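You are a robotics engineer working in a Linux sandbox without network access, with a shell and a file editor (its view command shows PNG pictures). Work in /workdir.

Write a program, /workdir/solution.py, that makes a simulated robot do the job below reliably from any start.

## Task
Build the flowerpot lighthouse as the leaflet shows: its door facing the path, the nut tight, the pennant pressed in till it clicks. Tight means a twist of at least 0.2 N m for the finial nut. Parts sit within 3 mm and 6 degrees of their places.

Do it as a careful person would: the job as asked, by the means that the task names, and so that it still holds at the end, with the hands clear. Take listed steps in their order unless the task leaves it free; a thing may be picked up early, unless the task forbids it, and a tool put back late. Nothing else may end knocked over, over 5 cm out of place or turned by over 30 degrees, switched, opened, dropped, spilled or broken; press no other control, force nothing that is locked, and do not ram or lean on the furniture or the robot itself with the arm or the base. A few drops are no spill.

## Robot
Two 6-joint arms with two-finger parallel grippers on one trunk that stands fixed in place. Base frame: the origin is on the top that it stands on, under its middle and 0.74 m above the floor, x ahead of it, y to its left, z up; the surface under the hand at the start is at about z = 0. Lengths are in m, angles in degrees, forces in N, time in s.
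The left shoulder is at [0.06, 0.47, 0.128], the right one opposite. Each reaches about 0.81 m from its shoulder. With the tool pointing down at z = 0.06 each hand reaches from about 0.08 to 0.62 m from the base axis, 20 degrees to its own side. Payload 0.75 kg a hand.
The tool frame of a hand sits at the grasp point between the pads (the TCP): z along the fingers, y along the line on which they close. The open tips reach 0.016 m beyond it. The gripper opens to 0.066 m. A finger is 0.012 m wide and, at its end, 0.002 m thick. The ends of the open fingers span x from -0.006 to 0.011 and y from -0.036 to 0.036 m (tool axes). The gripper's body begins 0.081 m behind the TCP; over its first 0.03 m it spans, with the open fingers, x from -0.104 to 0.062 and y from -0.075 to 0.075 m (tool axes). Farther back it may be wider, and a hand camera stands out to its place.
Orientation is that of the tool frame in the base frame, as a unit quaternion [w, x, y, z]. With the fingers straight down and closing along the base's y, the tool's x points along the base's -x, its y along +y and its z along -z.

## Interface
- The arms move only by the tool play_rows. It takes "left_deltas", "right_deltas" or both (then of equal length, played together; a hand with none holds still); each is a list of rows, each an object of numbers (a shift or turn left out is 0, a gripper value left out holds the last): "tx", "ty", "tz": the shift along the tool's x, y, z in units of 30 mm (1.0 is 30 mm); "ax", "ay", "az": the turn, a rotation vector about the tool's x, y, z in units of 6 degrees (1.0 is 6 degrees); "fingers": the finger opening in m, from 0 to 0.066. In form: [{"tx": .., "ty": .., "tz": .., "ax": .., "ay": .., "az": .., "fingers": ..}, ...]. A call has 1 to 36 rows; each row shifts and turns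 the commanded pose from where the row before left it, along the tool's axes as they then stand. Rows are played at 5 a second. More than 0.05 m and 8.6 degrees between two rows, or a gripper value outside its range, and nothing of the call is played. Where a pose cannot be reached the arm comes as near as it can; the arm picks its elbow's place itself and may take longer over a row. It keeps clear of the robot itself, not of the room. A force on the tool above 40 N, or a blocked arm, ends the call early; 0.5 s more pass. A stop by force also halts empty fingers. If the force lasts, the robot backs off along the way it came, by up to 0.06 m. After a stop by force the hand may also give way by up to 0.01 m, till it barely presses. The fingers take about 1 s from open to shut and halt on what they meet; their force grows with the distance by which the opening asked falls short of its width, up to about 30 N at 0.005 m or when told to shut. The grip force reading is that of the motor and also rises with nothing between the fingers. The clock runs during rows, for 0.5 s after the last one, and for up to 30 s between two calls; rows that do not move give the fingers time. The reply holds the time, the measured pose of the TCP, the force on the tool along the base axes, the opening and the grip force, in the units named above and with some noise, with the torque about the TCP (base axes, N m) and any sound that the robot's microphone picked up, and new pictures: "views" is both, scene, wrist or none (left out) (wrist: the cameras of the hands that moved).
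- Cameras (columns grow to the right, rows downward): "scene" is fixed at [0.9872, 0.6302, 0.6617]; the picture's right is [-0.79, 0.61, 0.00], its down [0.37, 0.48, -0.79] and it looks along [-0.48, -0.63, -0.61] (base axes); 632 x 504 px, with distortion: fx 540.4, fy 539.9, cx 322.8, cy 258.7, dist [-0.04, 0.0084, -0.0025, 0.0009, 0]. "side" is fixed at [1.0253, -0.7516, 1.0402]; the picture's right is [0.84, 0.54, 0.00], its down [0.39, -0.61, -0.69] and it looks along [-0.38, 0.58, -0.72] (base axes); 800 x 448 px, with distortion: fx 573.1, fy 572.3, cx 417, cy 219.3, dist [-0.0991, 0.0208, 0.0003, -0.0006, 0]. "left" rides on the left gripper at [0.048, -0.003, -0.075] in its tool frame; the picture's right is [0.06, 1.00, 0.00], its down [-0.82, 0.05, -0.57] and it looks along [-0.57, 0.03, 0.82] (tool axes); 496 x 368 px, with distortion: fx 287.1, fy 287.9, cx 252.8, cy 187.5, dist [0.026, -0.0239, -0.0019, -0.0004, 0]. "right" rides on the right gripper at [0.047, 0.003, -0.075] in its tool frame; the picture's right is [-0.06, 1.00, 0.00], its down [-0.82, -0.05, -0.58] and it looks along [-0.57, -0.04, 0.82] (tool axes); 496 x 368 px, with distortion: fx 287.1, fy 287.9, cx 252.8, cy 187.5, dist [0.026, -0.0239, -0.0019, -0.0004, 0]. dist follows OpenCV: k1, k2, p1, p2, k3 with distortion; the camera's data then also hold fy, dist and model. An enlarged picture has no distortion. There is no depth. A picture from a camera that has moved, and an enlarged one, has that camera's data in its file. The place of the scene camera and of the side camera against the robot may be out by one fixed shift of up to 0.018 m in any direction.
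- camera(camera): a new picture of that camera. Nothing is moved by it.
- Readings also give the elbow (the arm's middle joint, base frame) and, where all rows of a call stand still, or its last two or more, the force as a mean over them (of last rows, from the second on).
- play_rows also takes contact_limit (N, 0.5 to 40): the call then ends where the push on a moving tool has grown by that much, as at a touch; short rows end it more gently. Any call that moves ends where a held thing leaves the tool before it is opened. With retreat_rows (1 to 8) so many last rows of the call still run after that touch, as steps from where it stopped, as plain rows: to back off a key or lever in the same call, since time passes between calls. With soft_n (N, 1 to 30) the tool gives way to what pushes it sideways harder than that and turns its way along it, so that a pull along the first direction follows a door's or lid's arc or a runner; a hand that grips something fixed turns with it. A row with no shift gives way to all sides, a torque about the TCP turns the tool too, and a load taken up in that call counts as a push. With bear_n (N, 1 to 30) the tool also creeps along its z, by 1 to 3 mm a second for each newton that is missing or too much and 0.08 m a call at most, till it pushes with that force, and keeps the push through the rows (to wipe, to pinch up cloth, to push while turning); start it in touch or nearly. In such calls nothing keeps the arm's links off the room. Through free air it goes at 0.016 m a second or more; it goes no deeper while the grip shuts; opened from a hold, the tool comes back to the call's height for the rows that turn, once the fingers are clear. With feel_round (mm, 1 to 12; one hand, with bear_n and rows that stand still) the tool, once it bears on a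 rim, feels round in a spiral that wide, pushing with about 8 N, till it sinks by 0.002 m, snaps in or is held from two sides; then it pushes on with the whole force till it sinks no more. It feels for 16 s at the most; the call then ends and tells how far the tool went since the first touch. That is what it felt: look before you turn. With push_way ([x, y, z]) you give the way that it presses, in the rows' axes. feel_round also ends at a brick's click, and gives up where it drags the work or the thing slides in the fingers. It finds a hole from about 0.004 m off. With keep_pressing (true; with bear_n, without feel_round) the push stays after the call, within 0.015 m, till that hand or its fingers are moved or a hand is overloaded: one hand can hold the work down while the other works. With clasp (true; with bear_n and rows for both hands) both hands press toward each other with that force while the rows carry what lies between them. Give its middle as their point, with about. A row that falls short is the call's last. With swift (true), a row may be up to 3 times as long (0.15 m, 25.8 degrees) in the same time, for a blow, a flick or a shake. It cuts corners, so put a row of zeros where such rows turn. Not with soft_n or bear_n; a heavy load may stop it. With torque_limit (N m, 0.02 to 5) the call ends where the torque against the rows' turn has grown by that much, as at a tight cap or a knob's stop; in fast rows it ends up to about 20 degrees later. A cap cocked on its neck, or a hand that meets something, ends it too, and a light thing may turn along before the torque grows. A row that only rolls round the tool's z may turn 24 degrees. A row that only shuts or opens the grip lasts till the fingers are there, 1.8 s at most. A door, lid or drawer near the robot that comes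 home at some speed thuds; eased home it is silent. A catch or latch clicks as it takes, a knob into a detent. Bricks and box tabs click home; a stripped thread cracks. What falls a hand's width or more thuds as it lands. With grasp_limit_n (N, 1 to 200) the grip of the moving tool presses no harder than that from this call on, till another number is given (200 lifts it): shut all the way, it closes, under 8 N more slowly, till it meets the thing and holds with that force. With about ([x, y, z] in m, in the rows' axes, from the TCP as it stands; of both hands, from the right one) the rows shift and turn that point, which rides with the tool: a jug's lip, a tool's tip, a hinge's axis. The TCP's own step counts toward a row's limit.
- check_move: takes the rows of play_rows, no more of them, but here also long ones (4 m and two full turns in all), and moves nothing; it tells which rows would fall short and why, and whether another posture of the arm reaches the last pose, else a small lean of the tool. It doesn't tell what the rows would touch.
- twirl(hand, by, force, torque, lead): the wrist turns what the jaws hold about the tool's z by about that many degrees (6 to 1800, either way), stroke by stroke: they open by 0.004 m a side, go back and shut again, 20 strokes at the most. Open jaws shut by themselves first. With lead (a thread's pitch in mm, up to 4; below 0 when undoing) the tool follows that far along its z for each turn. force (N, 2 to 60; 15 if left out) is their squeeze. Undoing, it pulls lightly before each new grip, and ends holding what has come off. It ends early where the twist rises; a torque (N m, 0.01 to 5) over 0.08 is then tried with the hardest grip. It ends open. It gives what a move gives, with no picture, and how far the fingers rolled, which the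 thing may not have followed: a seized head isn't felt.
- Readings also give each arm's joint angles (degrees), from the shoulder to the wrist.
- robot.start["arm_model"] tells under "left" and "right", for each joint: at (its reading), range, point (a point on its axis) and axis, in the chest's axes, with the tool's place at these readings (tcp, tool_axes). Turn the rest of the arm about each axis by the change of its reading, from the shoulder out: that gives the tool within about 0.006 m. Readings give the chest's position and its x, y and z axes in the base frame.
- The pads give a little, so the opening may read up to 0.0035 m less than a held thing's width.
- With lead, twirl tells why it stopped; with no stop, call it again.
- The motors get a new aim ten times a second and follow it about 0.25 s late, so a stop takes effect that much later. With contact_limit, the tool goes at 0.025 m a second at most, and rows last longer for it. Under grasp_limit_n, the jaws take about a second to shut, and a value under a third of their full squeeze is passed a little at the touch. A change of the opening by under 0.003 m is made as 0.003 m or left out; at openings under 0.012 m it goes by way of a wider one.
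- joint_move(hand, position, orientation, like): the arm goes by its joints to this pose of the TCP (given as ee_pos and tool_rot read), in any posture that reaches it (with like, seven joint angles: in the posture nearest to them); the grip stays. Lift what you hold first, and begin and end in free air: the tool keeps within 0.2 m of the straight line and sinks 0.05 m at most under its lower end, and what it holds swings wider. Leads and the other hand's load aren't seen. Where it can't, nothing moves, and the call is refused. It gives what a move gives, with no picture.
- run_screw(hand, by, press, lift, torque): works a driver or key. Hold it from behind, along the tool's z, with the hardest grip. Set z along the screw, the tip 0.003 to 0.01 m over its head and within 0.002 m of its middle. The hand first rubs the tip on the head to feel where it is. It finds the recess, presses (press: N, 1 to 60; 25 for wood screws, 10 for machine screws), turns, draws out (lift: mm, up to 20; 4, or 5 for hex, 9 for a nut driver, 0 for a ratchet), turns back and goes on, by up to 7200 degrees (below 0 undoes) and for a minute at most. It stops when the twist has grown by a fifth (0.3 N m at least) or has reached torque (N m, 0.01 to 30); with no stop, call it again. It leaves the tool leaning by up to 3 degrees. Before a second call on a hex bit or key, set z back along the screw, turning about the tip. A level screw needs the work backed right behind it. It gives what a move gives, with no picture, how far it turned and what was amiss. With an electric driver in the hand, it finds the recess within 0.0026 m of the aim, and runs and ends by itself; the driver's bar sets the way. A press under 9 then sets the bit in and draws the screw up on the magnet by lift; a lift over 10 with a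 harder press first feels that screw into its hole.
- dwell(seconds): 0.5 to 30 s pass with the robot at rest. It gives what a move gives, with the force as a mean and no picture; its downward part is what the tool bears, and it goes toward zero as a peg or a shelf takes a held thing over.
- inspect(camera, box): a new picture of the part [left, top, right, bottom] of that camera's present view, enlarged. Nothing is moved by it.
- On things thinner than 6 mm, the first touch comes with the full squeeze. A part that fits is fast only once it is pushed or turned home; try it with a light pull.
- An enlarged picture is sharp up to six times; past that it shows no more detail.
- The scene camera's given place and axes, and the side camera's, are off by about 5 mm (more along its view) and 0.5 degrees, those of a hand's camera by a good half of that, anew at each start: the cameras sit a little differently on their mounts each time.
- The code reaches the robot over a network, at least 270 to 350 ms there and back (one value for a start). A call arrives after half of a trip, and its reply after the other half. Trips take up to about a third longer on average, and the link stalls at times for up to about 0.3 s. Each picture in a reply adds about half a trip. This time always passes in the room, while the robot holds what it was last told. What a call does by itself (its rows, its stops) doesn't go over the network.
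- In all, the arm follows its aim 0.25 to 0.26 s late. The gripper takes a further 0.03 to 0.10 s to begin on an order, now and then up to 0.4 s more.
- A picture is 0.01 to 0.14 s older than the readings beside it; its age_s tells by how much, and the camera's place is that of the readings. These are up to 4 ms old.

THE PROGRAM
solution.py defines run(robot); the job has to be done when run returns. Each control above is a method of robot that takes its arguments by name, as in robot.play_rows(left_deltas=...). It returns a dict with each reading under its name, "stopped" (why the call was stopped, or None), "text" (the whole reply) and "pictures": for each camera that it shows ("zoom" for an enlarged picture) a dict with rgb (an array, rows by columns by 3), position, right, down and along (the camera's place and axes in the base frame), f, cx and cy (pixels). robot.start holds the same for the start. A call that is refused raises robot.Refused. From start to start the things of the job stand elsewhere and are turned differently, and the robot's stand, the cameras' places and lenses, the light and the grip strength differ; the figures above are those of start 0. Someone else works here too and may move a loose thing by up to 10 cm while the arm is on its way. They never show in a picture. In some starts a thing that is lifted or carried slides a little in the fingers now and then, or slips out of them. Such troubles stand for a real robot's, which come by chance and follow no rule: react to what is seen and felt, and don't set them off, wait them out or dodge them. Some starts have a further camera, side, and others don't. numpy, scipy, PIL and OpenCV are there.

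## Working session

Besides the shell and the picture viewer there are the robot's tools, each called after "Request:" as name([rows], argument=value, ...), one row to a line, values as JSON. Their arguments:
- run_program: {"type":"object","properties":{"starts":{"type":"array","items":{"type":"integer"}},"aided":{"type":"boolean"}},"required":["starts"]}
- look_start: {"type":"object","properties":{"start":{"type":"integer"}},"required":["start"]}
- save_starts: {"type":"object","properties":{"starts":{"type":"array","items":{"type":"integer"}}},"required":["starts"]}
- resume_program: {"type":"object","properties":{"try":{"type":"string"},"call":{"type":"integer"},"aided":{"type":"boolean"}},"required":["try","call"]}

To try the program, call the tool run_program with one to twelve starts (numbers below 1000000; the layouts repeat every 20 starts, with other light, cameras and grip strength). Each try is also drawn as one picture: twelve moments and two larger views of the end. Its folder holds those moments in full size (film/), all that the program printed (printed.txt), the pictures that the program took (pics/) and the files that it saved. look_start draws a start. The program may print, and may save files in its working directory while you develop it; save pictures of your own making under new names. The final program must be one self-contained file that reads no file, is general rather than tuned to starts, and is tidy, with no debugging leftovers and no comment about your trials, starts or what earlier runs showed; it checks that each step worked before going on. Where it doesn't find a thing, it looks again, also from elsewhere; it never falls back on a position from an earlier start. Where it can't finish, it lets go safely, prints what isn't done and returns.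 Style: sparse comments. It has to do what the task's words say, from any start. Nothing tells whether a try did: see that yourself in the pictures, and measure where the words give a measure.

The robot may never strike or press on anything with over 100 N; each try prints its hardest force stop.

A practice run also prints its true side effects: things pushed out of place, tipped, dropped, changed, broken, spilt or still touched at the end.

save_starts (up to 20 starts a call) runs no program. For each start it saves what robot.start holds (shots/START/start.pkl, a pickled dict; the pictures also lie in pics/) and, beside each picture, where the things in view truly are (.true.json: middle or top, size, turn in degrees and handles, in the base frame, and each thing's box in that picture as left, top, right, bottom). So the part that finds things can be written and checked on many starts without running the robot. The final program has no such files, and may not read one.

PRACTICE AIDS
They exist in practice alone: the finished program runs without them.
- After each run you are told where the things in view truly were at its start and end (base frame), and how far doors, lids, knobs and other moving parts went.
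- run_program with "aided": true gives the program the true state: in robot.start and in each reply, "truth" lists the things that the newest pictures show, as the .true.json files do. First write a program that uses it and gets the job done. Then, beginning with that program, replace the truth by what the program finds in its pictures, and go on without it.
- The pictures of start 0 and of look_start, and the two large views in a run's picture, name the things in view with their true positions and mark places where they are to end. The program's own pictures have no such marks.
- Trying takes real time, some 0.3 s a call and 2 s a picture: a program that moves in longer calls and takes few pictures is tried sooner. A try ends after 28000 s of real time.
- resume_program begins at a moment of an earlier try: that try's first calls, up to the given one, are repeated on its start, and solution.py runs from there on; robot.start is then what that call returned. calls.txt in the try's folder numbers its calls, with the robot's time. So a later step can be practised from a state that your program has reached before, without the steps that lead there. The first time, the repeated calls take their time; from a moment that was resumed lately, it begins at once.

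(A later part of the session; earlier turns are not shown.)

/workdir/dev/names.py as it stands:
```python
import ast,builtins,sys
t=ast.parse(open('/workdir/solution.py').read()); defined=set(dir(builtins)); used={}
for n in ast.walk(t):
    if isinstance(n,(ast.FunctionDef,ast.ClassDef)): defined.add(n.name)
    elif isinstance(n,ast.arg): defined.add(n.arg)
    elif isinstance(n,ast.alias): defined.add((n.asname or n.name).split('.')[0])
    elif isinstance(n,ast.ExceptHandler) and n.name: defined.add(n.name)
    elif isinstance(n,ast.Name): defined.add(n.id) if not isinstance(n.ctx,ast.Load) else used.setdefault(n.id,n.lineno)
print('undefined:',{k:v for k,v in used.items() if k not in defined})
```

```bash
cd /workdir; ls; wc -l src/*.py; cat build.sh; diff -rq src ref/src_a
```

```text
__pycache__
build.sh
dev
l.sh
mont.py
pics
ref
runs
shots
solution.py
src
start0
v.sh
   277 src/a_geom.py
    71 src/b_shapes.py
   500 src/c_vision.py
   304 src/d_arm.py
   224 src/e_room.py
   197 src/f_survey.py
   330 src/g_plan.py
   441 src/h_job.py
  2344 total
#!/bin/bash
# build.sh dev/exp.py -> development build; build.sh -> final build
cd /workdir
if [ -n "$1" ]; then cat src/*.py dev/harness.py $1 > solution.py; else cat src/*.py | grep -v '# DEV$' > solution.py; fi
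python3 -m py_compile solution.py && wc -l solution.py
python3 dev/names.py
Files src/c_vision.py and ref/src_a/c_vision.py differ
Files src/e_room.py and ref/src_a/e_room.py differ
Files src/f_survey.py and ref/src_a/f_survey.py differ
Files src/g_plan.py and ref/src_a/g_plan.py differ
Files src/h_job.py and ref/src_a/h_job.py differ
```

```bash
cd /workdir; cat src/g_plan.py
```

```text
# ---------------------------------------------------------------- choosing grasps

GRIPS = {  # height of the pads on the part and its width there, in mm
    "large": [(54, 56)], "medium": [(46, 49)], "small": [(38, 42)], "spacer": [(26, 19), (19, 19)],
    "saucer": [(10, 58), (4, 58)], "bead": [(15, 23), (11, 23)], "tube": [(22, 38.4), (16, 38.4)],
    "roof": [(10, 50), (5, 50)], "tree": [(25, 26)], "nut": [(10, 26), (6, 26)],
    "pennant": [(17, 13), (14, 13), (20, 13), (4, 7.8)], "hut": [(18, 49), (12, 49)],
    "base": [(190, 7.8), (130, 7.8)],
}
TURNS = np.arange(36) * 10 * DEG
STANDOFF, TIGHT, BASE_LIFT = 0.05, 0.8 * MM, 0.016
Step = collections.namedtuple("Step", "name seat depth caught mouth")
Carry = collections.namedtuple("Carry", "cost arm grasp start end turn end_turn")
LYING = {"pennant": [(-0.2, 1, 0), (-0.2, -1, 0)], "hut": [(1, 0, 0), (0, 1, 0)], "tree": [(1, 0, -0.3)],
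         "nut": [(1, 0, 0)]} | dict.fromkeys(("large", "medium", "small"), [(1, 0, -0.22)])
LYING |= dict.fromkeys(DISCS, [(1, 0, 0.45)])  # left on its rim like this, a disc settles the right way up
# in mm: seat on the base; travel from first engaging to the seat; how much of that shows that the part has caught;
# height of the engaging mouth on the part
STEPS = [Step(name, *(np.array(x) * MM for x in sizes)) for name, *sizes in (
    ("tree", (-69.8, -18.2, 10.1), 12, 1.4, 0), ("hut", (71, -12, 22.2), 9, 1.4, 0),
    ("large", (0, 0, 22.8), 150, 6, 57), ("spacer", (0, 0, 84.8), 145, 6, 0), ("medium", (0, 0, 73.8), 107, 6, 49),
    ("spacer", (0, 0, 127.8), 102, 6, 0), ("small", (0, 0, 124.8), 64, 6, 41), ("saucer", (0, 0, 170.8), 59, 6, 0),
    ("bead", (0, 0, 175.3), 55, 6, 0), ("tube", (0, 0, 175.3), 55, 6, 0), ("roof", (0, 0, 204.3), 26, 6, 0),
    ("nut", (0, 0, 221.5), 8.5, 0.5, 0), ("pennant", (0, 0, 236.5), 11, 6, 0))]


class Grasp:
    """A way to hold a part: a hand pose in the part's frame, still free to turn about the part's axis."""

    def __init__(self, name, height, width, lean, flip, depth):
        self.name, self.height, self.width = name, height * MM, width * MM
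        self.lean, self.flip = lean * DEG, flip  # DEV
        self.hand = (leaning(UP * height * MM, 0, lean * DEG) @ pose(rz(np.pi * flip))
                     @ pose(p=(-3.4 * MM, 0, -depth * MM)))
        self.cost = 0.6 * flip + 0.15 * (depth - 10) + 0.7 * ((height, width) != GRIPS[name][0])

    def at(self, M, turn):
        return M @ pose(rz(turn)) @ self.hand

    def span(self, turn):
        return 32 * MM if self.name == "hut" and abs(np.sin(turn)) > 0.7 else self.width

    def opening(self, turn):
        spare = {"pennant": 9 * MM, "hut": 17 * MM + abs(skew(turn)) * 0.045}.get(self.name, 13 * MM)
        return min(self.span(turn) + spare, WIDE)


def skew(turn):
    return wrap(4 * turn) / 4


@functools.cache
def grasps(name):
    return [Grasp(name, *grip, lean, flip, depth) for grip in GRIPS[name] for flip in (0, 1)
            for lean in (0, 15, 30, 40, 47, 52, 56, 60, 66, 75, 90, 105, 120, 132, 144, 160) for depth in (10, 14)]


def strain(q):
    """How awkward postures are."""
    _, _, elbow, roll, bend, twist = np.moveaxis(q, -1, 0) / DEG
    over = [(50 - elbow) / 10, (22 - abs(bend)) / 10, (bend - 105) / 8, (-bend - 85) / 8, (abs(twist) - 145) / 10]
    return np.nan_to_num(np.sum(np.maximum(over, 0) ** 2, 0) + (roll / 100) ** 2, nan=np.inf)


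def backed(M, distance=STANDOFF):
    return M @ pose(p=(0, 0, -distance))


class Visit:
    """The cost of a hand coming to a part that rests at a place, and lifting it, for each turn of a grasp."""

    def __init__(self, arm, grasp, place):
        self.arm, self.grasp, self.place, self.checked = arm, grasp, place, set()
        M = grasp.at(place.at, place.turns)
        self.q = arm.chain.solve(np.array([M, backed(M, 0.02), backed(M)]
                                          + [shifted(M, UP * place.rise * share) for share in (0.25, 0.5, 1)]))
        self.cost = strain(self.q).max(0) + 0.003 * (np.ptp(self.q, axis=0) / DEG / 4).max(1) ** 2
        self.cost += 20 * M[:, 2, 2].clip(0) ** 2 + (grasp.name == "hut") * (skew(TURNS) / (11 * DEG)) ** 2
        self.cost[np.isnan(self.cost) | (grasp.name == "hut") & (np.abs(skew(TURNS)) > 25 * DEG)] = np.inf

    def check(self, k):
        self.checked.add(k)
        least, opening = 10 * MM, self.grasp.opening(self.place.turns[k])
        for n, spare in enumerate(np.array([0, 1, 4, 1, 1, 4]) * MM - self.place.slack):
            if least > TIGHT:
                least = self.place.obstacles[n > 2].clearance(self.arm, self.q[n, k], opening, None, least + spare,
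                                                              TIGHT + spare) - spare
        self.cost[k] += (2 * MM / least) ** 2 if least > TIGHT else np.inf


class Place:
    """A pose of a part among the other things; the part leaves it by a rise, and slack lets the fingers brush past."""

    def __init__(self, things, part, at, rise=0.05, slack=0):
        self.name, self.at, self.rise, self.slack, self.visits = part.name, at, rise, slack, {}
        others = [thing for thing in things if thing is not part]
        self.obstacles = Obstacles([*others, Frame(at, part.shape)]), Obstacles(others)
        self.on_base = floor_under(at[None, :3, 3], others)[0] > 0.02
        level = np.arctan2(at[2, 1], at[2, 0]) * (part.name != "hut" and abs(at[2, 2]) < 0.8)
        self.turns = TURNS + wrap(36 * level) / 36

    def visit(self, arm, grasp):
        if (arm, grasp) not in self.visits:
            self.visits[arm, grasp] = Visit(arm, grasp, self)
        return self.visits[arm, grasp]


def best_pair(start, end, between, limit):
    """The cheapest turns of a grasp at both ends of a carry; clearances are checked only as they matter."""
    while True:
        total = start.cost[:, None] + end.cost + between
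        a, b = np.unravel_index(np.argmin(total), total.shape)
        if not total[a, b] < limit:
            return None
        if b not in end.checked:
            end.check(b)
        elif a not in start.checked:
            start.check(a)
        else:
            return total[a, b], start.place.turns[a], end.place.turns[b]


def turn_costs(end):
    """What it costs that a part arrives turned about its own axis."""
    turn = np.abs(wrap(TURNS[None] - TURNS[:, None]))
    if end.name == "hut":
        return np.where((np.sin(turn) < 0.5) & (np.abs(skew(TURNS)) < 0.01), 0, np.inf)
    if end.name == "base" or end.name == "pennant" and tilt_of(end.at) > 45 * DEG:
        return np.where(turn < 0.01, 0, np.inf)
    return turn * {"large": 0.5, "pennant": 0.2}.get(end.name, 0)


def plan_carry(arms, starts, end, limit):
    """The cheapest way to carry a part to a place, or None."""
    best, options, between = None, [], turn_costs(end)
    for arm, start in itertools.product(arms, starts):
        if max(arm.reach(start.at), arm.reach(end.at)) < 0.82:
            known, new = sorted((start, end), key=lambda place: -len(place.visits))
            for grasp in grasps(end.name):
                if (bound := grasp.cost + known.visit(arm, grasp).cost.min()) < limit:
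                    options.append((bound + new.visit(arm, grasp).cost.min(), arm, grasp, start))
    for bound, arm, grasp, start in sorted(options, key=lambda o: o[0]):
        if bound < limit and (pair := best_pair(start.visit(arm, grasp), end.visit(arm, grasp), between,
                                                limit - grasp.cost)):
            best = Carry(pair[0] + grasp.cost, arm, grasp, start, end, *pair[1:])
            limit = best.cost - 0.15
    return best


def places(things, part, slack=0):
    """Where a part is now; one that lies and has two like ends may be taken either way round."""
    base = next(thing for thing in things if thing.name == "base")
    on_rod = part is not base and norm((part.middle - base.middle)[:2]) < 0.015
    poses = [part.pose] + [flipped(part)] * bool(part.name in TWO_ENDED and tilt_of(part.pose) > 45 * DEG)
    skin = carry(part.pose, part.shape.skin(3 * MM)[0])
    sunk = np.clip(-min([skin[:, 2].min()] + [t.distance(skin).min() for t in things if t.name == "board"]), 0, 2 * MM)
    return [Place(things, part, shifted(at, UP * sunk), max(0.25 - at[2, 3], 0.03) if on_rod else 0.05, slack)
            for at in poses]


def seat_place(things, part, base, step):
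    return Place(things, part, base @ pose(p=step.seat), step.depth + step.mouth + 0.02)


def stations(arms, things, part, goal, ups):
    """Free places to put a part down at, for a new grasp or the other hand; the handiest first."""
    spots, radius = grid((0.3, 0.66), (-0.42, 0.42), 0.015), norm(part.shape.box[1, :2])
    others = [thing for thing in things if thing is not part]
    floors = np.array([floor_under(spots + rz(a) @ (radius + 4 * MM, 0, 0), others) for a in np.arange(8) * np.pi / 4])
    spots[:, 2] = floors[0]
    room = np.min([t.distance(spots + UP * 0.02) if t.name != "base" else
                   norm((spots[:, None] - carry(t.pose, FITTINGS))[..., :2], axis=2).min(1) - 5 * MM
                   for t in others if t.name != "board"], 0) - radius
    cost = 0.5 * norm(spots - part.middle, axis=1) + (0.03 / room.clip(1e-3, 0.12)) ** 2
    for point in (part.middle, goal.at[:3, 3]):
        reach = np.array([norm((spots - arm.shoulder)[:, :2], axis=1) for arm in arms])
        strains = np.maximum(np.abs(reach - 0.5) - 0.1, 0) ** 2 * 200
        cost += (strains + [[max(arm.reach(pose(p=point)) - 0.6, 0) ** 2 * 200] for arm in arms]).min(0)
    cost[(np.ptp(floors, axis=0) > 0) | (room < 0.012)] = np.inf
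    rests = [rz(turn) @ swing(unit(np.array(up, float)), UP) for up in ups
             for turn in TURNS[:36 if up[2] < 1 else 18 if part.name == "hut" else 1:3]]
    for _ in range(14 if len(rests) < 12 else 6):
        if np.isfinite(cost.min()):
            spot = spots[np.argmin(cost)]
            cost += 3 * np.exp(-norm(spots - spot, axis=1) ** 2 / 0.03 ** 2)
            for R in rests:
                yield Place(things, part, pose(R, spot + lowest(part.shape, R)))


def plan_part(arms, things, part, goal, slack=0):
    """The first carry on a part's way to its goal; that may lead to a station. None if it cannot be taken."""
    starts, nearer = places(things, part, slack), None
    best = plan_carry(arms, starts, goal, 25)
    limit = (best.cost if best else 40) - (8 if part.name == "tree" else 4)
    for ups in ([UP] * (part.name != "pennant"), LYING.get(part.name, [])):
        for station in stations(arms, things, part, goal, ups) if limit > 1 else ():
            if limit > 1 and (first := plan_carry(arms, starts, station, limit)):
                nearer = nearer or first
                if second := plan_carry(arms, [station], goal, limit - first.cost):
                    best, limit = first, first.cost + second.cost - 1
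                    say("   via", np.round(station.at[:3, 3], 2), round(tilt_of(station.at) / DEG), first.cost, second.arm.name, second.cost)  # DEV
        limit -= 3
    if best or nearer or slack > 4 * MM:
        return best or nearer
    say("   slack")  # DEV
    return plan_part(arms, things, part, goal, slack + 1.5 * MM)


def plan_return(things, part, plan):
    """A place and a turn of the grasp for leaving a part that could not be delivered."""
    if part.name != "pennant" and plan.start.on_base:
        for place in stations([plan.arm], things, part, plan.start, [UP]):
            visit = place.visit(plan.arm, plan.grasp)
            if pair := best_pair(visit, visit, np.where(np.eye(36), 0, np.inf), 12):
                return place, pair[1]
    return plan.start, plan.turn


def plan_stroke(arms, choices, things, part, angle):
    """The grasp that turns a part on the rod farthest toward an angle."""
    place, options = Place(things, part, part.pose, 3 * MM), []
    steps = int(np.sign(angle)) * np.arange(min(int(abs(angle) / (10 * DEG)) + 2, 12))
    for arm, grasp in itertools.product(arms, choices):
        visit = place.visit(arm, grasp)
        for k in np.flatnonzero(visit.cost < 6):
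            run = (k + steps) % 36
            smooth = (visit.cost[run[1:]] < 6) & (np.abs(np.diff(visit.q[0, run], axis=0)).max(1) < 35 * DEG)
            over_flag = part.name == "pennant" and grasp.hand[2, 2] < -0.1 and np.cos(place.turns[k]) < -0.5
            options += [(2 * grasp.cost + 8 * over_flag + visit.cost[run[:n + 1]].max() - n, visit, run[:n + 1])
                        for n in range(1, np.cumprod(smooth).sum() + 1)]

    @functools.cache
    def free(visit, k):
        opening = visit.grasp.opening(0)
        return all(place.obstacles[1].clearance(visit.arm, q, opening, None, 3 * MM, 2 * MM) > 2 * MM
                   for q in visit.q[:3, k])

    for _, visit, run in sorted(options, key=lambda o: o[0]):
        if all(free(visit, k) for k in run):
            if run[0] not in visit.checked:
                visit.check(run[0])
            if visit.cost[run[0]] < np.inf:
                return visit.arm, visit.grasp, place.turns[run[0]], steps[len(run) - 1] * 10 * DEG
    raise Trouble(f"no hand can turn the {part.name}")


def pressing(pennant, heading, height):
    """The hand pose that has the groove between the shut fingers level over the pennant's mast."""
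    top = carry(pennant.pose, UP * pennant.shape.box[1, 2])
    return leaning(top + UP * height, heading, 78 * DEG) @ pose(p=(-11.3 * MM, 0, -MM))


def plan_press(arms, pennant):
    def cost(arm, heading):
        return strain(arm.chain.solve(pressing(pennant, heading, 0))) + abs(wrap(heading - arm.bearing(pennant.middle)))

    return min(itertools.product(arms, TURNS), key=lambda option: cost(*option))


def base_clearance(things, at, lifted=0):
    """How far the rim of the base's plate stays from the other things."""
    rim = carry(at, PLATE_RIM) + UP * lifted
    return min(t.distance(rim).min() + 0.01 * (t.name == "board") for t in things
               if t.lineage()[-1].name != "base" and not (lifted and t.name == "board"))


def base_way(start, end):
    turn = wrap(yaw_of(end) - yaw_of(start))
    return [pose(rz(yaw_of(start) + turn * t), start[:3, 3] + (end - start)[:3, 3] * t + UP * BASE_LIFT)
            for t in eased(max(abs(turn) / (3 * DEG), norm((end - start)[:3, 3]) / (6 * MM)))]


def plan_base_carry(arms, things, base, end):
    way, rest = base_way(base.pose, end)[::2], [t for t in things if t.lineage()[-1] is not base]
    if min(base_clearance(things, at, MM) for at in way) > 4 * MM:
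        start, end = (Place(rest, base, at, 2 * BASE_LIFT) for at in (base.pose, end))
        for arm in sorted(arms, key=lambda a: a.reach(base.pose)):
            if plan := plan_carry([arm], [start], end, 8):
                postures = arm.chain.solve(np.array([plan.grasp.at(at, plan.turn) for at in way]))
                if (np.abs(np.diff(postures, axis=0)).max(initial=0) < 30 * DEG and strain(postures).max() < 10
                        and min(start.obstacles[1].clearance(arm, q, 0.01) for q in postures) > 2 * MM):
                    return plan


def plan_base(arms, things, base, todo):
    """The carry that brings the base to where the remaining (step, part) are easiest; None if it may stay."""
    here, rest = base.pose, [t for t in things if t.lineage()[-1] is not base]
    riders = [t for t in things if t.parent is base]

    def guess(at):
        cost = 0
        for step, part in todo:
            arm, seat = min(arms, key=lambda a: a.reach(part.pose)), at @ pose(p=step.seat)
            behind = unit((seat - at)[:2, 3]) @ unit(at[:2, 3] - arm.shoulder[:2] * [1, 1.5])
            cost += 100 * max(arm.reach(at) - 0.58, 0) ** 2 + 4 * max(behind - 0.1, 0) * bool(step.seat[0])
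        return cost

    def trial(at, limit):
        cost, stood = 0, [*rest, Frame(at, base.shape, "base"), *(Frame(at @ t.local, t.shape) for t in riders)]
        for step, part in todo:
            if step.name in ("tree", "hut", "large", "saucer") and cost < limit:
                seat = seat_place(stood, part, at, step)
                if plan := plan_carry(arms, starts[part], seat, min(5, limit - cost)):
                    cost += plan.cost
                else:
                    plan = limit - cost > 5 and plan_carry(arms, [seat], seat, min(18, 2 * (limit - cost - 5)))
                    cost += 5 + plan.cost / 2 if plan else 14
                stood = [t for t in stood if t is not part] + [Frame(at @ pose(p=step.seat), part.shape)]
        return cost

    starts = {part: places(things, part) for _, part in todo}
    best, least, options = None, guess(here) + trial(here, np.inf) - 2.5, []
    front = max(carry(here, PLATE_RIM)[:, 0].max(), 0.68)
    for shift, turn in itertools.product(grid((-0.12, 0.031), (-0.09, 0.121), 0.015), np.arange(-100, 101, 10) * DEG):
        at = pose(rz(yaw_of(here) + turn), (here[:3, 3] + shift) * [1, 1, 0])
        if (cost := guess(at) + 0.7 * abs(turn) + 5 * norm(shift)) < least and carry(at, PLATE_RIM)[:, 0].max() < front:
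            if (clear := base_clearance(things, at)) > 0.016:
                options.append((cost + (0.016 / min(clear, 0.04)) ** 3, at, np.r_[shift / 0.03, turn / 0.25]))
    order, moves = (np.array([option[k] for option in options]) for k in (0, 2))
    for _ in range(min(40, len(options))):
        k = np.argmin(order)
        cost, at, _ = options[k]
        order += 2 * np.exp(-np.sum((moves - moves[k]) ** 2, 1))
        order[k] = np.inf
        if cost < least and (cost := cost + trial(at, least - cost)) < least:
            if (plan := plan_base_carry(arms, things, base, at)) and cost + plan.cost / 2 < least:
                best, least = plan, cost + plan.cost / 2 - 0.5
    return best
```

```bash
cd /workdir; cat src/h_job.py
```

```text
# ---------------------------------------------------------------- the job

ON_TABLE = np.r_[0.7 * MM, 0.7 * MM, 0.2 * MM, 0.05 * DEG, 0.05 * DEG, 0.3 * DEG]
ON_THREAD = np.r_[0.4 * MM, 0.4 * MM, 0.7 * MM, 0.1 * DEG, 0.1 * DEG, 0.1 * DEG]
PITCH, HARDEST = 1.25 * MM, 200
FORCES = {"base": HARDEST, "nut": 20, "pennant": HARDEST}


class Builder(Survey):
    """Puts the parts together in the leaflet's order."""

    def __init__(self, robot):
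        super().__init__(robot)
        self.steps, self.done, self.plan = {}, [], None

    @property
    def todo(self):
        return [(step, part) for part, step in self.steps.items() if part not in self.done]

    def build(self):
        self.persist(self.survey)
        for step in STEPS:
            self.steps[next(t for t in self.things + self.lost if t.name == step.name and t not in self.steps)] = step
        CHECK(self, "surveyed")  # DEV
        self.finish()

    def finish(self):
        for _ in range(2 * len(STEPS)):
            if not self.todo:
                self.persist(self.inspect)
                if not self.todo:
                    return
            self.persist(self.mount)
            CHECK(self, self.done[-1].name)  # DEV

    def persist(self, job):
        for attempt in range(7):
            try:
                if attempt:
                    self.recover()
                return job()
            except (Trouble, ValueError) as trouble:
                print(trouble)
                say("TROUBLE", trouble, traceback.extract_tb(trouble.__traceback__)[1:][-4:] and [f.name for f in traceback.extract_tb(trouble.__traceback__)])  # DEV
        raise Trouble("giving up")

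    def inspect(self):
        for arm in self.arms:
            self.park(arm)
        self.review(self.base.middle)

    def find(self, thing):
        super().find(thing)
        if thing in self.done and thing in self.things and self.seated(thing):
            thing.ride(self.base)
        elif thing in self.done:
            self.done.remove(thing)

    def mount(self):
        """Does the first step that is not done, or has come undone."""
        self.review(self.base.middle)
        step, part = self.todo[0]
        if part in self.things and not self.seated(part):
            self.review(part.middle)
        for thing in [t for t in self.lost if t is part or t.name == "base"]:
            self.find(thing)
            if thing in self.lost:
                raise Trouble(f"the {thing.name} is nowhere to be seen")
        for _ in range(4):
            if not self.seated(part):
                if not any(norm(t.local[:2, 3]) < 0.02 for t in self.things if t.parent is self.base):
                    self.arrange_base()
                self.move(step, part)
        if not self.seated(part):
            raise Trouble(f"the {part.name} does not reach its seat")
        part.ride(self.base)
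        if last_touch := {"large": self.face_path, "nut": self.tighten, "pennant": self.press_home}.get(part.name):
            last_touch(part)
        self.done.append(part)
        say("DONE", part.name, self.offset(part) / MM, tilt_of(part.local) / DEG, yaw_of(part.local) / DEG)  # DEV

    def offset(self, part):
        """Where a part's mouth is, from where it will be when the part is seated."""
        step = self.steps[part]
        return carry(inv(self.base.pose) @ part.pose, UP * step.mouth) - step.seat - UP * step.mouth

    def seated(self, part):
        off, at = self.offset(part), inv(self.base.pose) @ part.pose
        if part.name in ("nut", "pennant"):
            return norm(off[:2]) < 3 * MM and abs(off[2]) < 0.01 and tilt_of(at) < 10 * DEG
        askew = part.name == "hut" and abs(np.sin(yaw_of(at))) > 0.08
        return norm(off[:2]) < 2 * MM and abs(off[2]) < 2 * MM and tilt_of(at) < 4.5 * DEG and not askew

    def guesses(self, thing):
        if thing not in self.done + [part for _, part in self.todo[:1]]:
            return [thing.pose]
        step, spin = self.steps[thing], rz(yaw_of(inv(self.base.pose) @ thing.pose) * (thing.name != "hut"))
        heights = np.arange(0, step.depth, 7 * MM)
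        return [thing.pose] + [self.base.pose @ pose(spin, step.seat + UP * z) for z in heights]

    # ------------------------------------------------------------ taking and leaving

    def approach(self, arm, part, grasp, turn):
        self.make_way(arm)
        self.travel(arm, arm.solve(backed(grasp.at(part.pose, turn))), grasp.opening(turn))
        arm.anchor()
        loose = {thing: 2 * ON_TABLE if thing is self.base else spread(1.5, 2) for thing in part.lineage()[::-1]}
        views = self.observe(arm, part.middle, loose, max(part.shape.size * 0.8, 0.06))
        goal = grasp.at(part.pose, turn)
        if part.name == "large":
            find_door(part, views, self.things)
        near = shifted(backed(goal, 0.014), UP * 2 * MM)
        arm.slide(near)
        arm.settle(near, 2 * MM, 3 * MM, 2 * DEG)
        arm.slide(goal)
        arm.settle(goal, 1.2 * MM, 1.5 * MM, 2 * DEG, tries=5)
        say("   at grasp", gap(goal, arm.hand.pose) / spread(1, 1), arm.force)  # DEV

    def seize(self, arm, part, grasp, turn, force):
        arm.grip(0, force)
        say("   shut", arm.opening / MM, grasp.span(turn) / MM, arm.force, PX[0].last[arm.name + "_gripper_force"])  # DEV
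        if not -4.5 * MM < arm.opening - grasp.span(turn) < 6 * MM:
            arm.grip(grasp.opening(turn))
            raise Trouble(f"the {part.name} is not between the fingers")
        if part.name == "hut":
            part.pose = part.pose @ pose(rz(skew(turn)))
        if part.lineage()[-1] is not self.base:
            held = inv(arm.hand.pose) @ part.pose
            part.pose = arm.hand.pose @ shifted(held, -carry(held, UP * grasp.height) * [0, 1, 0])
        part.ride(arm.hand)
        arm.held = part

    def pick(self, part, plan):
        arm, self.plan = plan.arm, plan
        say("PLAN", part.name, arm.name, round(plan.cost, 1), "lean", round(plan.grasp.lean / DEG), plan.grasp.flip, plan.grasp.height / MM, round(plan.turn / DEG), round(plan.end_turn / DEG), plan.end.at[:3, 3] / MM)  # DEV
        part.pose = plan.start.at
        self.approach(arm, part, plan.grasp, plan.turn)
        self.seize(arm, part, plan.grasp, plan.turn, FORCES.get(part.name, 15))

    def let_go(self, arm):
        """Eases the grip, so that the part finds its own rest, then opens the fingers and draws them back."""
        for opening in arm.opening + np.array([5, 14]) * MM:
            arm.play([arm.aim] * 4, opening)
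        if arm.held:
            arm.held.ride(None)
        arm.held = None
        arm.slide(backed(arm.hand.pose))

    def move(self, step, part):
        """Takes a part to its seat, or to a station on the way there."""
        if part.name == "large":
            find_door(part, self.watch(part.middle, 0.06), self.things)
        elif part.name in DISCS:
            find_top(part, self.watch(part.middle, 0.045), self.things)
        seat = seat_place(self.things, part, self.base.pose, step)
        if not (plan := plan_part(self.arms, self.things, part, seat)):
            self.observe(self.peer(part.middle, UP), part.middle, {part: spread(4, 6)})
            raise Trouble(f"no hand can take the {part.name}")
        arm = plan.arm
        self.pick(part, plan)
        arm.slide(shifted(arm.hand.pose, UP * plan.start.rise))
        if plan.end is seat:
            self.insert(arm, part, plan.grasp.at(seat.at, plan.end_turn))
        else:
            self.set_down(arm, plan.end.at, plan.grasp.at(plan.end.at, plan.end_turn))
        self.let_go(arm)
        if plan.end is seat:
            sinks = part.name not in ("nut", "pennant")
            part.pose = shifted(part.pose, -self.base.pose[:3, :3] @ (self.offset(part) * [1, 1, sinks]))
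        self.observe(arm, part.middle, {part: spread(1.5, 2.5), self.base: ON_TABLE}, 0.07)
        say("   left at", self.offset(part) / MM, tilt_of(part.pose) / DEG)  # DEV

    def set_down(self, arm, at, hand):
        """Rests what is held at a pose; the hand's planned pose tells how it is turned."""
        part = arm.held
        self.travel(arm, arm.solve(shifted(hand, UP * 0.04)))
        with contextlib.suppress(Trouble):
            self.observe(arm, part.middle - UP * 0.015, {part: spread(1.5, 3)}, 0.07)
        held = hand @ part.local
        goal = pose(swing(held[:3, 2], at[:3, 2]) @ held[:3, :3], at[:3, 3]) @ inv(part.local)
        if (q := arm.solve(goal)) is None or self.obstacles(arm).clearance(arm, q, arm.opening) < -MM:
            goal = shifted(hand, UP * max(at[2, 3] - held[2, 3], 0))
        arm.slide(shifted(goal, UP * 7 * MM))
        arm.settle(shifted(goal, UP * 6 * MM), 2 * MM, 2.5 * MM, 1 * DEG)
        arm.lower(goal)

    def insert(self, arm, part, hand):
        """Brings what is held over its seat, lines it up by eye and lets it down."""
        step, base = self.steps[part], self.base
        arrival, self.link.heard = inv(base.pose) @ hand, ""
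        sightline = unit(carry(inv(base.pose), self.cameras["scene"].middle) * [1, 1, 0])
        aims = [sightline * k * 2.2 * MM for k in (0, 0, 1, -1, 0, 2, -2, 1, -1, 0, 0)]

        def raised(height):
            spin = yaw_of(arrival @ part.local)
            right = np.round(spin / np.pi) * np.pi if part.name == "hut" else 0
            if part.name in ("hut", "large", "pennant") and abs(spin - right) < 12 * DEG:
                spin = right
            return base.pose @ pose(rz(spin), step.seat + aims[0] + UP * height) @ inv(part.local)

        def look(sigma):
            point = carry(base.pose, step.seat + UP * (self.offset(part)[2] + part.shape.middle[2] / 2))
            self.observe(arm, point, {part: sigma, base: ON_TABLE})
            say("   seen", (self.offset(part) - UP * step.depth) / MM, tilt_of(part.pose) / DEG, arm.force)  # DEV

        def probe(depth):
            arm.slide(raised(step.depth - depth), 4 * MM, learn=0)
            if part.name == "pennant":
                self.wriggle(arm, raised(MM))
            look(spread(1, 2))
            return step.depth - self.offset(part)[2]

        self.travel(arm, arm.solve(raised(step.depth + step.mouth + 0.02)))
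        look(spread(1.5, 3))
        if (q := arm.solve(raised(0))) is None or self.obstacles(arm).clearance(arm, q, arm.opening) < -2 * MM:
            raise Trouble(f"the {part.name} sits badly in the fingers")
        for _ in range(len(aims)):
            if self.offset(part)[2] > step.depth + 10 * MM:
                arm.slide(raised(step.depth + 6 * MM))
            arm.settle(raised(step.depth + 4 * MM), 0.5 * MM, 2 * MM, 1.2 * DEG, carry(part.pose, UP * step.mouth))
            look(spread(0.5, 1))
            if norm((self.offset(part) - aims[0])[:2]) > 1 * MM:
                continue
            sunk = probe(10 * MM)
            if step.depth > 0.02 and 2.8 * MM < sunk < step.caught:
                sunk = probe(19 * MM)
            if sunk > step.caught:
                break
            arm.slide(shifted(arm.hand.pose, UP * (5 * MM + np.clip(sunk, 0, 0.01))))
            aims.pop(0)
        else:
            raise Trouble(f"the {part.name} does not go in")
        if part.name == "nut":
            self.start_thread(arm, part)
        elif step.depth > 0.02:
            arm.slide(raised(5 * MM), learn=0)
            arm.lower(raised(0))
        say("   seat", self.offset(part) / MM, arm.force)  # DEV

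    def wriggle(self, arm, M):
        """Twists what is held to and fro, without force, till it slides on into its socket."""
        axis, reached = arm.held.pose[:3, 3], 0
        for angle in np.array([8, -8, 8, -8, 0]) * DEG:
            angle *= self.offset(arm.held)[2] > 4 * MM
            if angle != reached:
                arm.swivel(turned_about(M, rz(reached), axis), axis, angle - reached, learn=0)
            reached = angle
            say("   wriggle", angle / DEG, self.offset(arm.held) / MM, arm.force)  # DEV
            if not angle:
                return

    def arrange_base(self):
        """Carries the base, by its bare rod, to where both hands reach it well."""
        base = self.base
        for _ in range(3):
            if not (plan := plan_base(self.arms, self.things, base, [t for t in self.todo if t[1] in self.things])):
                return
            arm, bias = plan.arm, plan.arm.bias
            self.pick(base, plan)
            way = [at @ inv(base.local) for at in base_way(base.pose, plan.end.at)]
            lifted = shifted(arm.hand.pose, UP * BASE_LIFT)
            arm.bear(UP * 6)
            arm.slide(lifted, 4 * MM)
            arm.settle(lifted, 4 * MM, 3 * MM, 2 * DEG)
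            say("   lifted", gap(lifted, arm.hand.pose) / spread(1, 1), arm.force)  # DEV
            arm.follow(list(itertools.accumulate(way, lambda q, M: arm.chain.refine(M, q), initial=arm.q))[1:])
            arm.lower(plan.end.at @ inv(base.local))
            arm.bear(np.zeros(3))
            arm.bias = bias
            self.let_go(arm)
            self.sight_base(arm)
            say("   base", gap(plan.end.at, base.pose) / spread(1, 1))  # DEV

    def sight_base(self, arm):
        base = self.base
        base.pose = pose(rz(yaw_of(base.pose)), base.pose[:3, 3] * [1, 1, 0])
        self.observe(arm, base.middle, {base: spread(3, 2) * FLAT}, 0.14)

    # ------------------------------------------------------------ turning and pressing

    def stroke(self, part):
        """Turns a part on the rod, by one stroke, toward the way that the leaflet shows."""
        arm, grasp, turn, most = plan_stroke(self.arms, grasps(part.name), self.things, part, -yaw_of(part.local))
        self.approach(arm, part, grasp, turn)
        M, axis, angle = arm.hand.pose, part.pose[:3, 3], np.clip(-yaw_of(part.local), *sorted((0, most)))
        say("STROKE", part.name, arm.name, round(grasp.lean / DEG), grasp.flip, round(most / DEG), round(angle / DEG, 1))  # DEV
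        self.seize(arm, part, grasp, turn, 15)
        arm.swivel(M, axis, angle)
        arm.settle(turned_about(M, rz(angle), axis), 1.5 * MM, 3 * MM, 0.8 * DEG, tries=3)
        self.let_go(arm)
        self.sight_base(arm)
        part.pose = pose(rz(yaw_of(part.pose)), carry(self.base.pose, self.steps[part].seat))
        views = self.observe(arm, part.middle, {part: spread(1, 3)}, part.shape.size + 0.015)
        part.ride(self.base)
        return views

    def face_path(self, pot):
        views = self.watch(pot.middle, 0.06)
        for _ in range(10):
            if not find_door(pot, views, self.things):
                arm = self.peer(carry(pot.pose, DOOR_MIDLINE[3]), -pot.pose[:3, 1])
                views = views + self.observe(arm, pot.middle, {self.base: ON_TABLE, pot: spread(0.5, 0.5)})
                views = [view.frozen() for view in views]
            elif abs(yaw_of(pot.local)) > 2.5 * DEG:
                views = self.stroke(pot)
            else:
                return
        raise Trouble("the door does not face the path")

    def start_thread(self, arm, nut):
        """Gives the nut its first stroke while it is still held."""
        _, grasp, turn, angle = plan_stroke([arm], [self.plan.grasp], self.things, nut, -np.pi)
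        M, axis = arm.hand.pose, nut.pose[:3, 3]
        back = wrap(turn - yaw_of(inv(nut.local) @ inv(grasp.hand)))
        arm.swivel(M, axis, back, MM, learn=0)
        arm.swivel(turned_about(M, rz(back), axis), axis, angle, 3 * MM, learn=0)
        say("   first stroke", round(back / DEG), round(angle / DEG))  # DEV

    def wind(self, arm, nut, M, angle):
        """One stroke on the nut; tells whether it forced the pads apart or took the base along."""
        axis, stood = nut.pose[:3, 3], self.base.pose
        stops = angle * (np.arange(1, 6) / 5 if self.offset(nut)[2] < 1.2 * MM else np.ones(1))
        arm.grip(0, HARDEST)
        reached, narrowest, tight = 0, arm.opening, False
        openings = [arm.opening]  # DEV
        if not 20 * MM < arm.opening < 29 * MM:
            raise Trouble("the nut is not between the fingers")
        for stop in stops:
            arm.swivel(turned_about(M, rz(reached), axis), axis, stop - reached, learn=0)
            reached, narrowest = stop, min(narrowest, arm.opening)
            openings.append(arm.opening)  # DEV
            if len(stops) > 1:
                self.observe(arm, self.base.middle, {self.base: ON_TABLE * [2, 2, 1, 1, 1, 10]}, 0.14)
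                tight = arm.opening > narrowest + 0.6 * MM or gap(stood, self.base.pose)[5] < -5 * DEG
                if tight or arm.opening < 22 * MM:
                    break
        say("   wind", self.offset(nut) / MM, np.array(openings) / MM, gap(stood, self.base.pose) / spread(1, 1), tight, arm.force, arm.moment * 100, TRUE("nut"), TRUE("base"))  # DEV
        arm.grip(0.039)
        arm.swivel(turned_about(M, rz(reached), nut.pose[:3, 3]), nut.pose[:3, 3], -reached)
        return tight

    def tighten(self, nut):
        nut.local = pose(p=UP * nut.local[2, 3])
        arm, grasp, turn, angle = plan_stroke(self.arms, grasps("nut"), self.things, nut, -np.pi)
        say("WIND", arm.name, round(grasp.lean / DEG), grasp.flip, grasp.height / MM, round(angle / DEG))  # DEV
        heading, start, refusals = yaw_of(nut.pose) + turn, self.offset(nut)[2], 0
        self.approach(arm, nut, grasp, turn)
        for strokes in itertools.count(1):
            nut.local = pose(p=UP * nut.local[2, 3])
            M = grasp.at(pose(p=nut.pose[:3, 3]), heading)
            arm.settle(M, 0.8 * MM, 2 * MM, 3 * DEG, tries=3)
            refusals += self.wind(arm, nut, M, angle)
            if refusals == 4:
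                self.let_go(arm)
                return self.sight_base(arm)
            self.observe(arm, nut.middle - UP * 0.02, {self.base: 2 * ON_TABLE, nut: ON_THREAD})
            if strokes * -angle / (2 * np.pi) * PITCH > start - self.offset(nut)[2] + 4 * MM:
                raise Trouble("the nut does not get tighter")

    @property
    def clicked(self):
        return "snap" in self.link.heard or "click" in self.link.heard

    def push(self, arm, most=32):
        """Presses down ever harder, till a click, a slip or that force."""
        start, rest = arm.hand.pose, arm.force[2]
        for force in np.arange(3, most + 12, 2):
            arm.bear(-UP * force)
            slip = gap(start, arm.hand.pose)
            say("   push", force, slip / spread(1, 1), arm.force, self.link.heard)  # DEV
            if self.clicked or arm.force[2] - rest > most or norm(slip[:2]) > 4 * MM or slip[2] < -14 * MM:
                break
        arm.bear(np.zeros(3))

    def press_home(self, pennant):
        views = self.watch(pennant.middle, 0.04)
        for _ in range(7):
            find_flag(pennant, views, self.things)
            if self.clicked or abs(yaw_of(pennant.local)) < 3.5 * DEG:
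                break
            views = self.stroke(pennant)
        if self.clicked:
            return
        CHECK(self, "flag")  # DEV
        arm, heading = plan_press(self.arms, pennant)
        self.make_way(arm)
        self.travel(arm, arm.solve(pressing(pennant, heading, 0.03)), 0)
        for height in (8 * MM, 3 * MM):
            self.observe(arm, pennant.middle, {self.base: ON_TABLE, pennant: spread(1, 1)})
            arm.slide(pressing(pennant, heading, height))
            arm.settle(pressing(pennant, heading, height), 0.6 * MM, 2 * MM)
        arm.lower(pressing(pennant, heading, 0))
        self.push(arm)
        arm.slide(shifted(arm.hand.pose, UP * 0.03))
        if not self.clicked:
            raise Trouble("the pennant has not clicked")

    # ------------------------------------------------------------ after trouble

    def give_back(self, arm):
        """Leaves what is held on the rod, on the table or where it came from."""
        part, plan = arm.held, self.plan
        arm.grip(0)
        if arm.opening < 3 * MM:
            arm.held = None
            self.lose(part)
            arm.slide(shifted(arm.hand.pose, UP * np.clip(0.12 - arm.hand.pose[2, 3], 0.01, 0.06)))
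            return
        if part is self.base:
            arm.lower(shifted(arm.hand.pose, -UP * part.pose[2, 3]))
        elif norm(self.offset(part)[:2]) > 4 * MM or self.offset(part)[2] > self.steps[part].depth - MM:
            arm.slide(shifted(arm.hand.pose, UP * 0.02))
            place, turn = plan_return(self.things, part, plan)
            self.set_down(arm, place.at, plan.grasp.at(place.at, turn))
        self.let_go(arm)

    def recover(self):
        """Gets both hands empty and clear."""
        for arm in self.arms:
            arm.bear(np.zeros(3))
            if arm.held:
                self.give_back(arm)
            elif self.obstacles(arm).clearance(arm, arm.q, arm.opening) < 8 * MM:
                self.let_go(arm)
        for arm in self.arms:
            self.park(arm)


def run(robot):
    builder = Builder(robot)
    try:
        builder.build()
    except Exception as error:
        print(error)
        say(traceback.format_exc())  # DEV
        with contextlib.suppress(Trouble, ValueError):
            builder.recover()
    if missing := [step.name for step, _ in builder.todo] if builder.steps else PARTS:
        print("Not done:", ", ".join(missing))
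```

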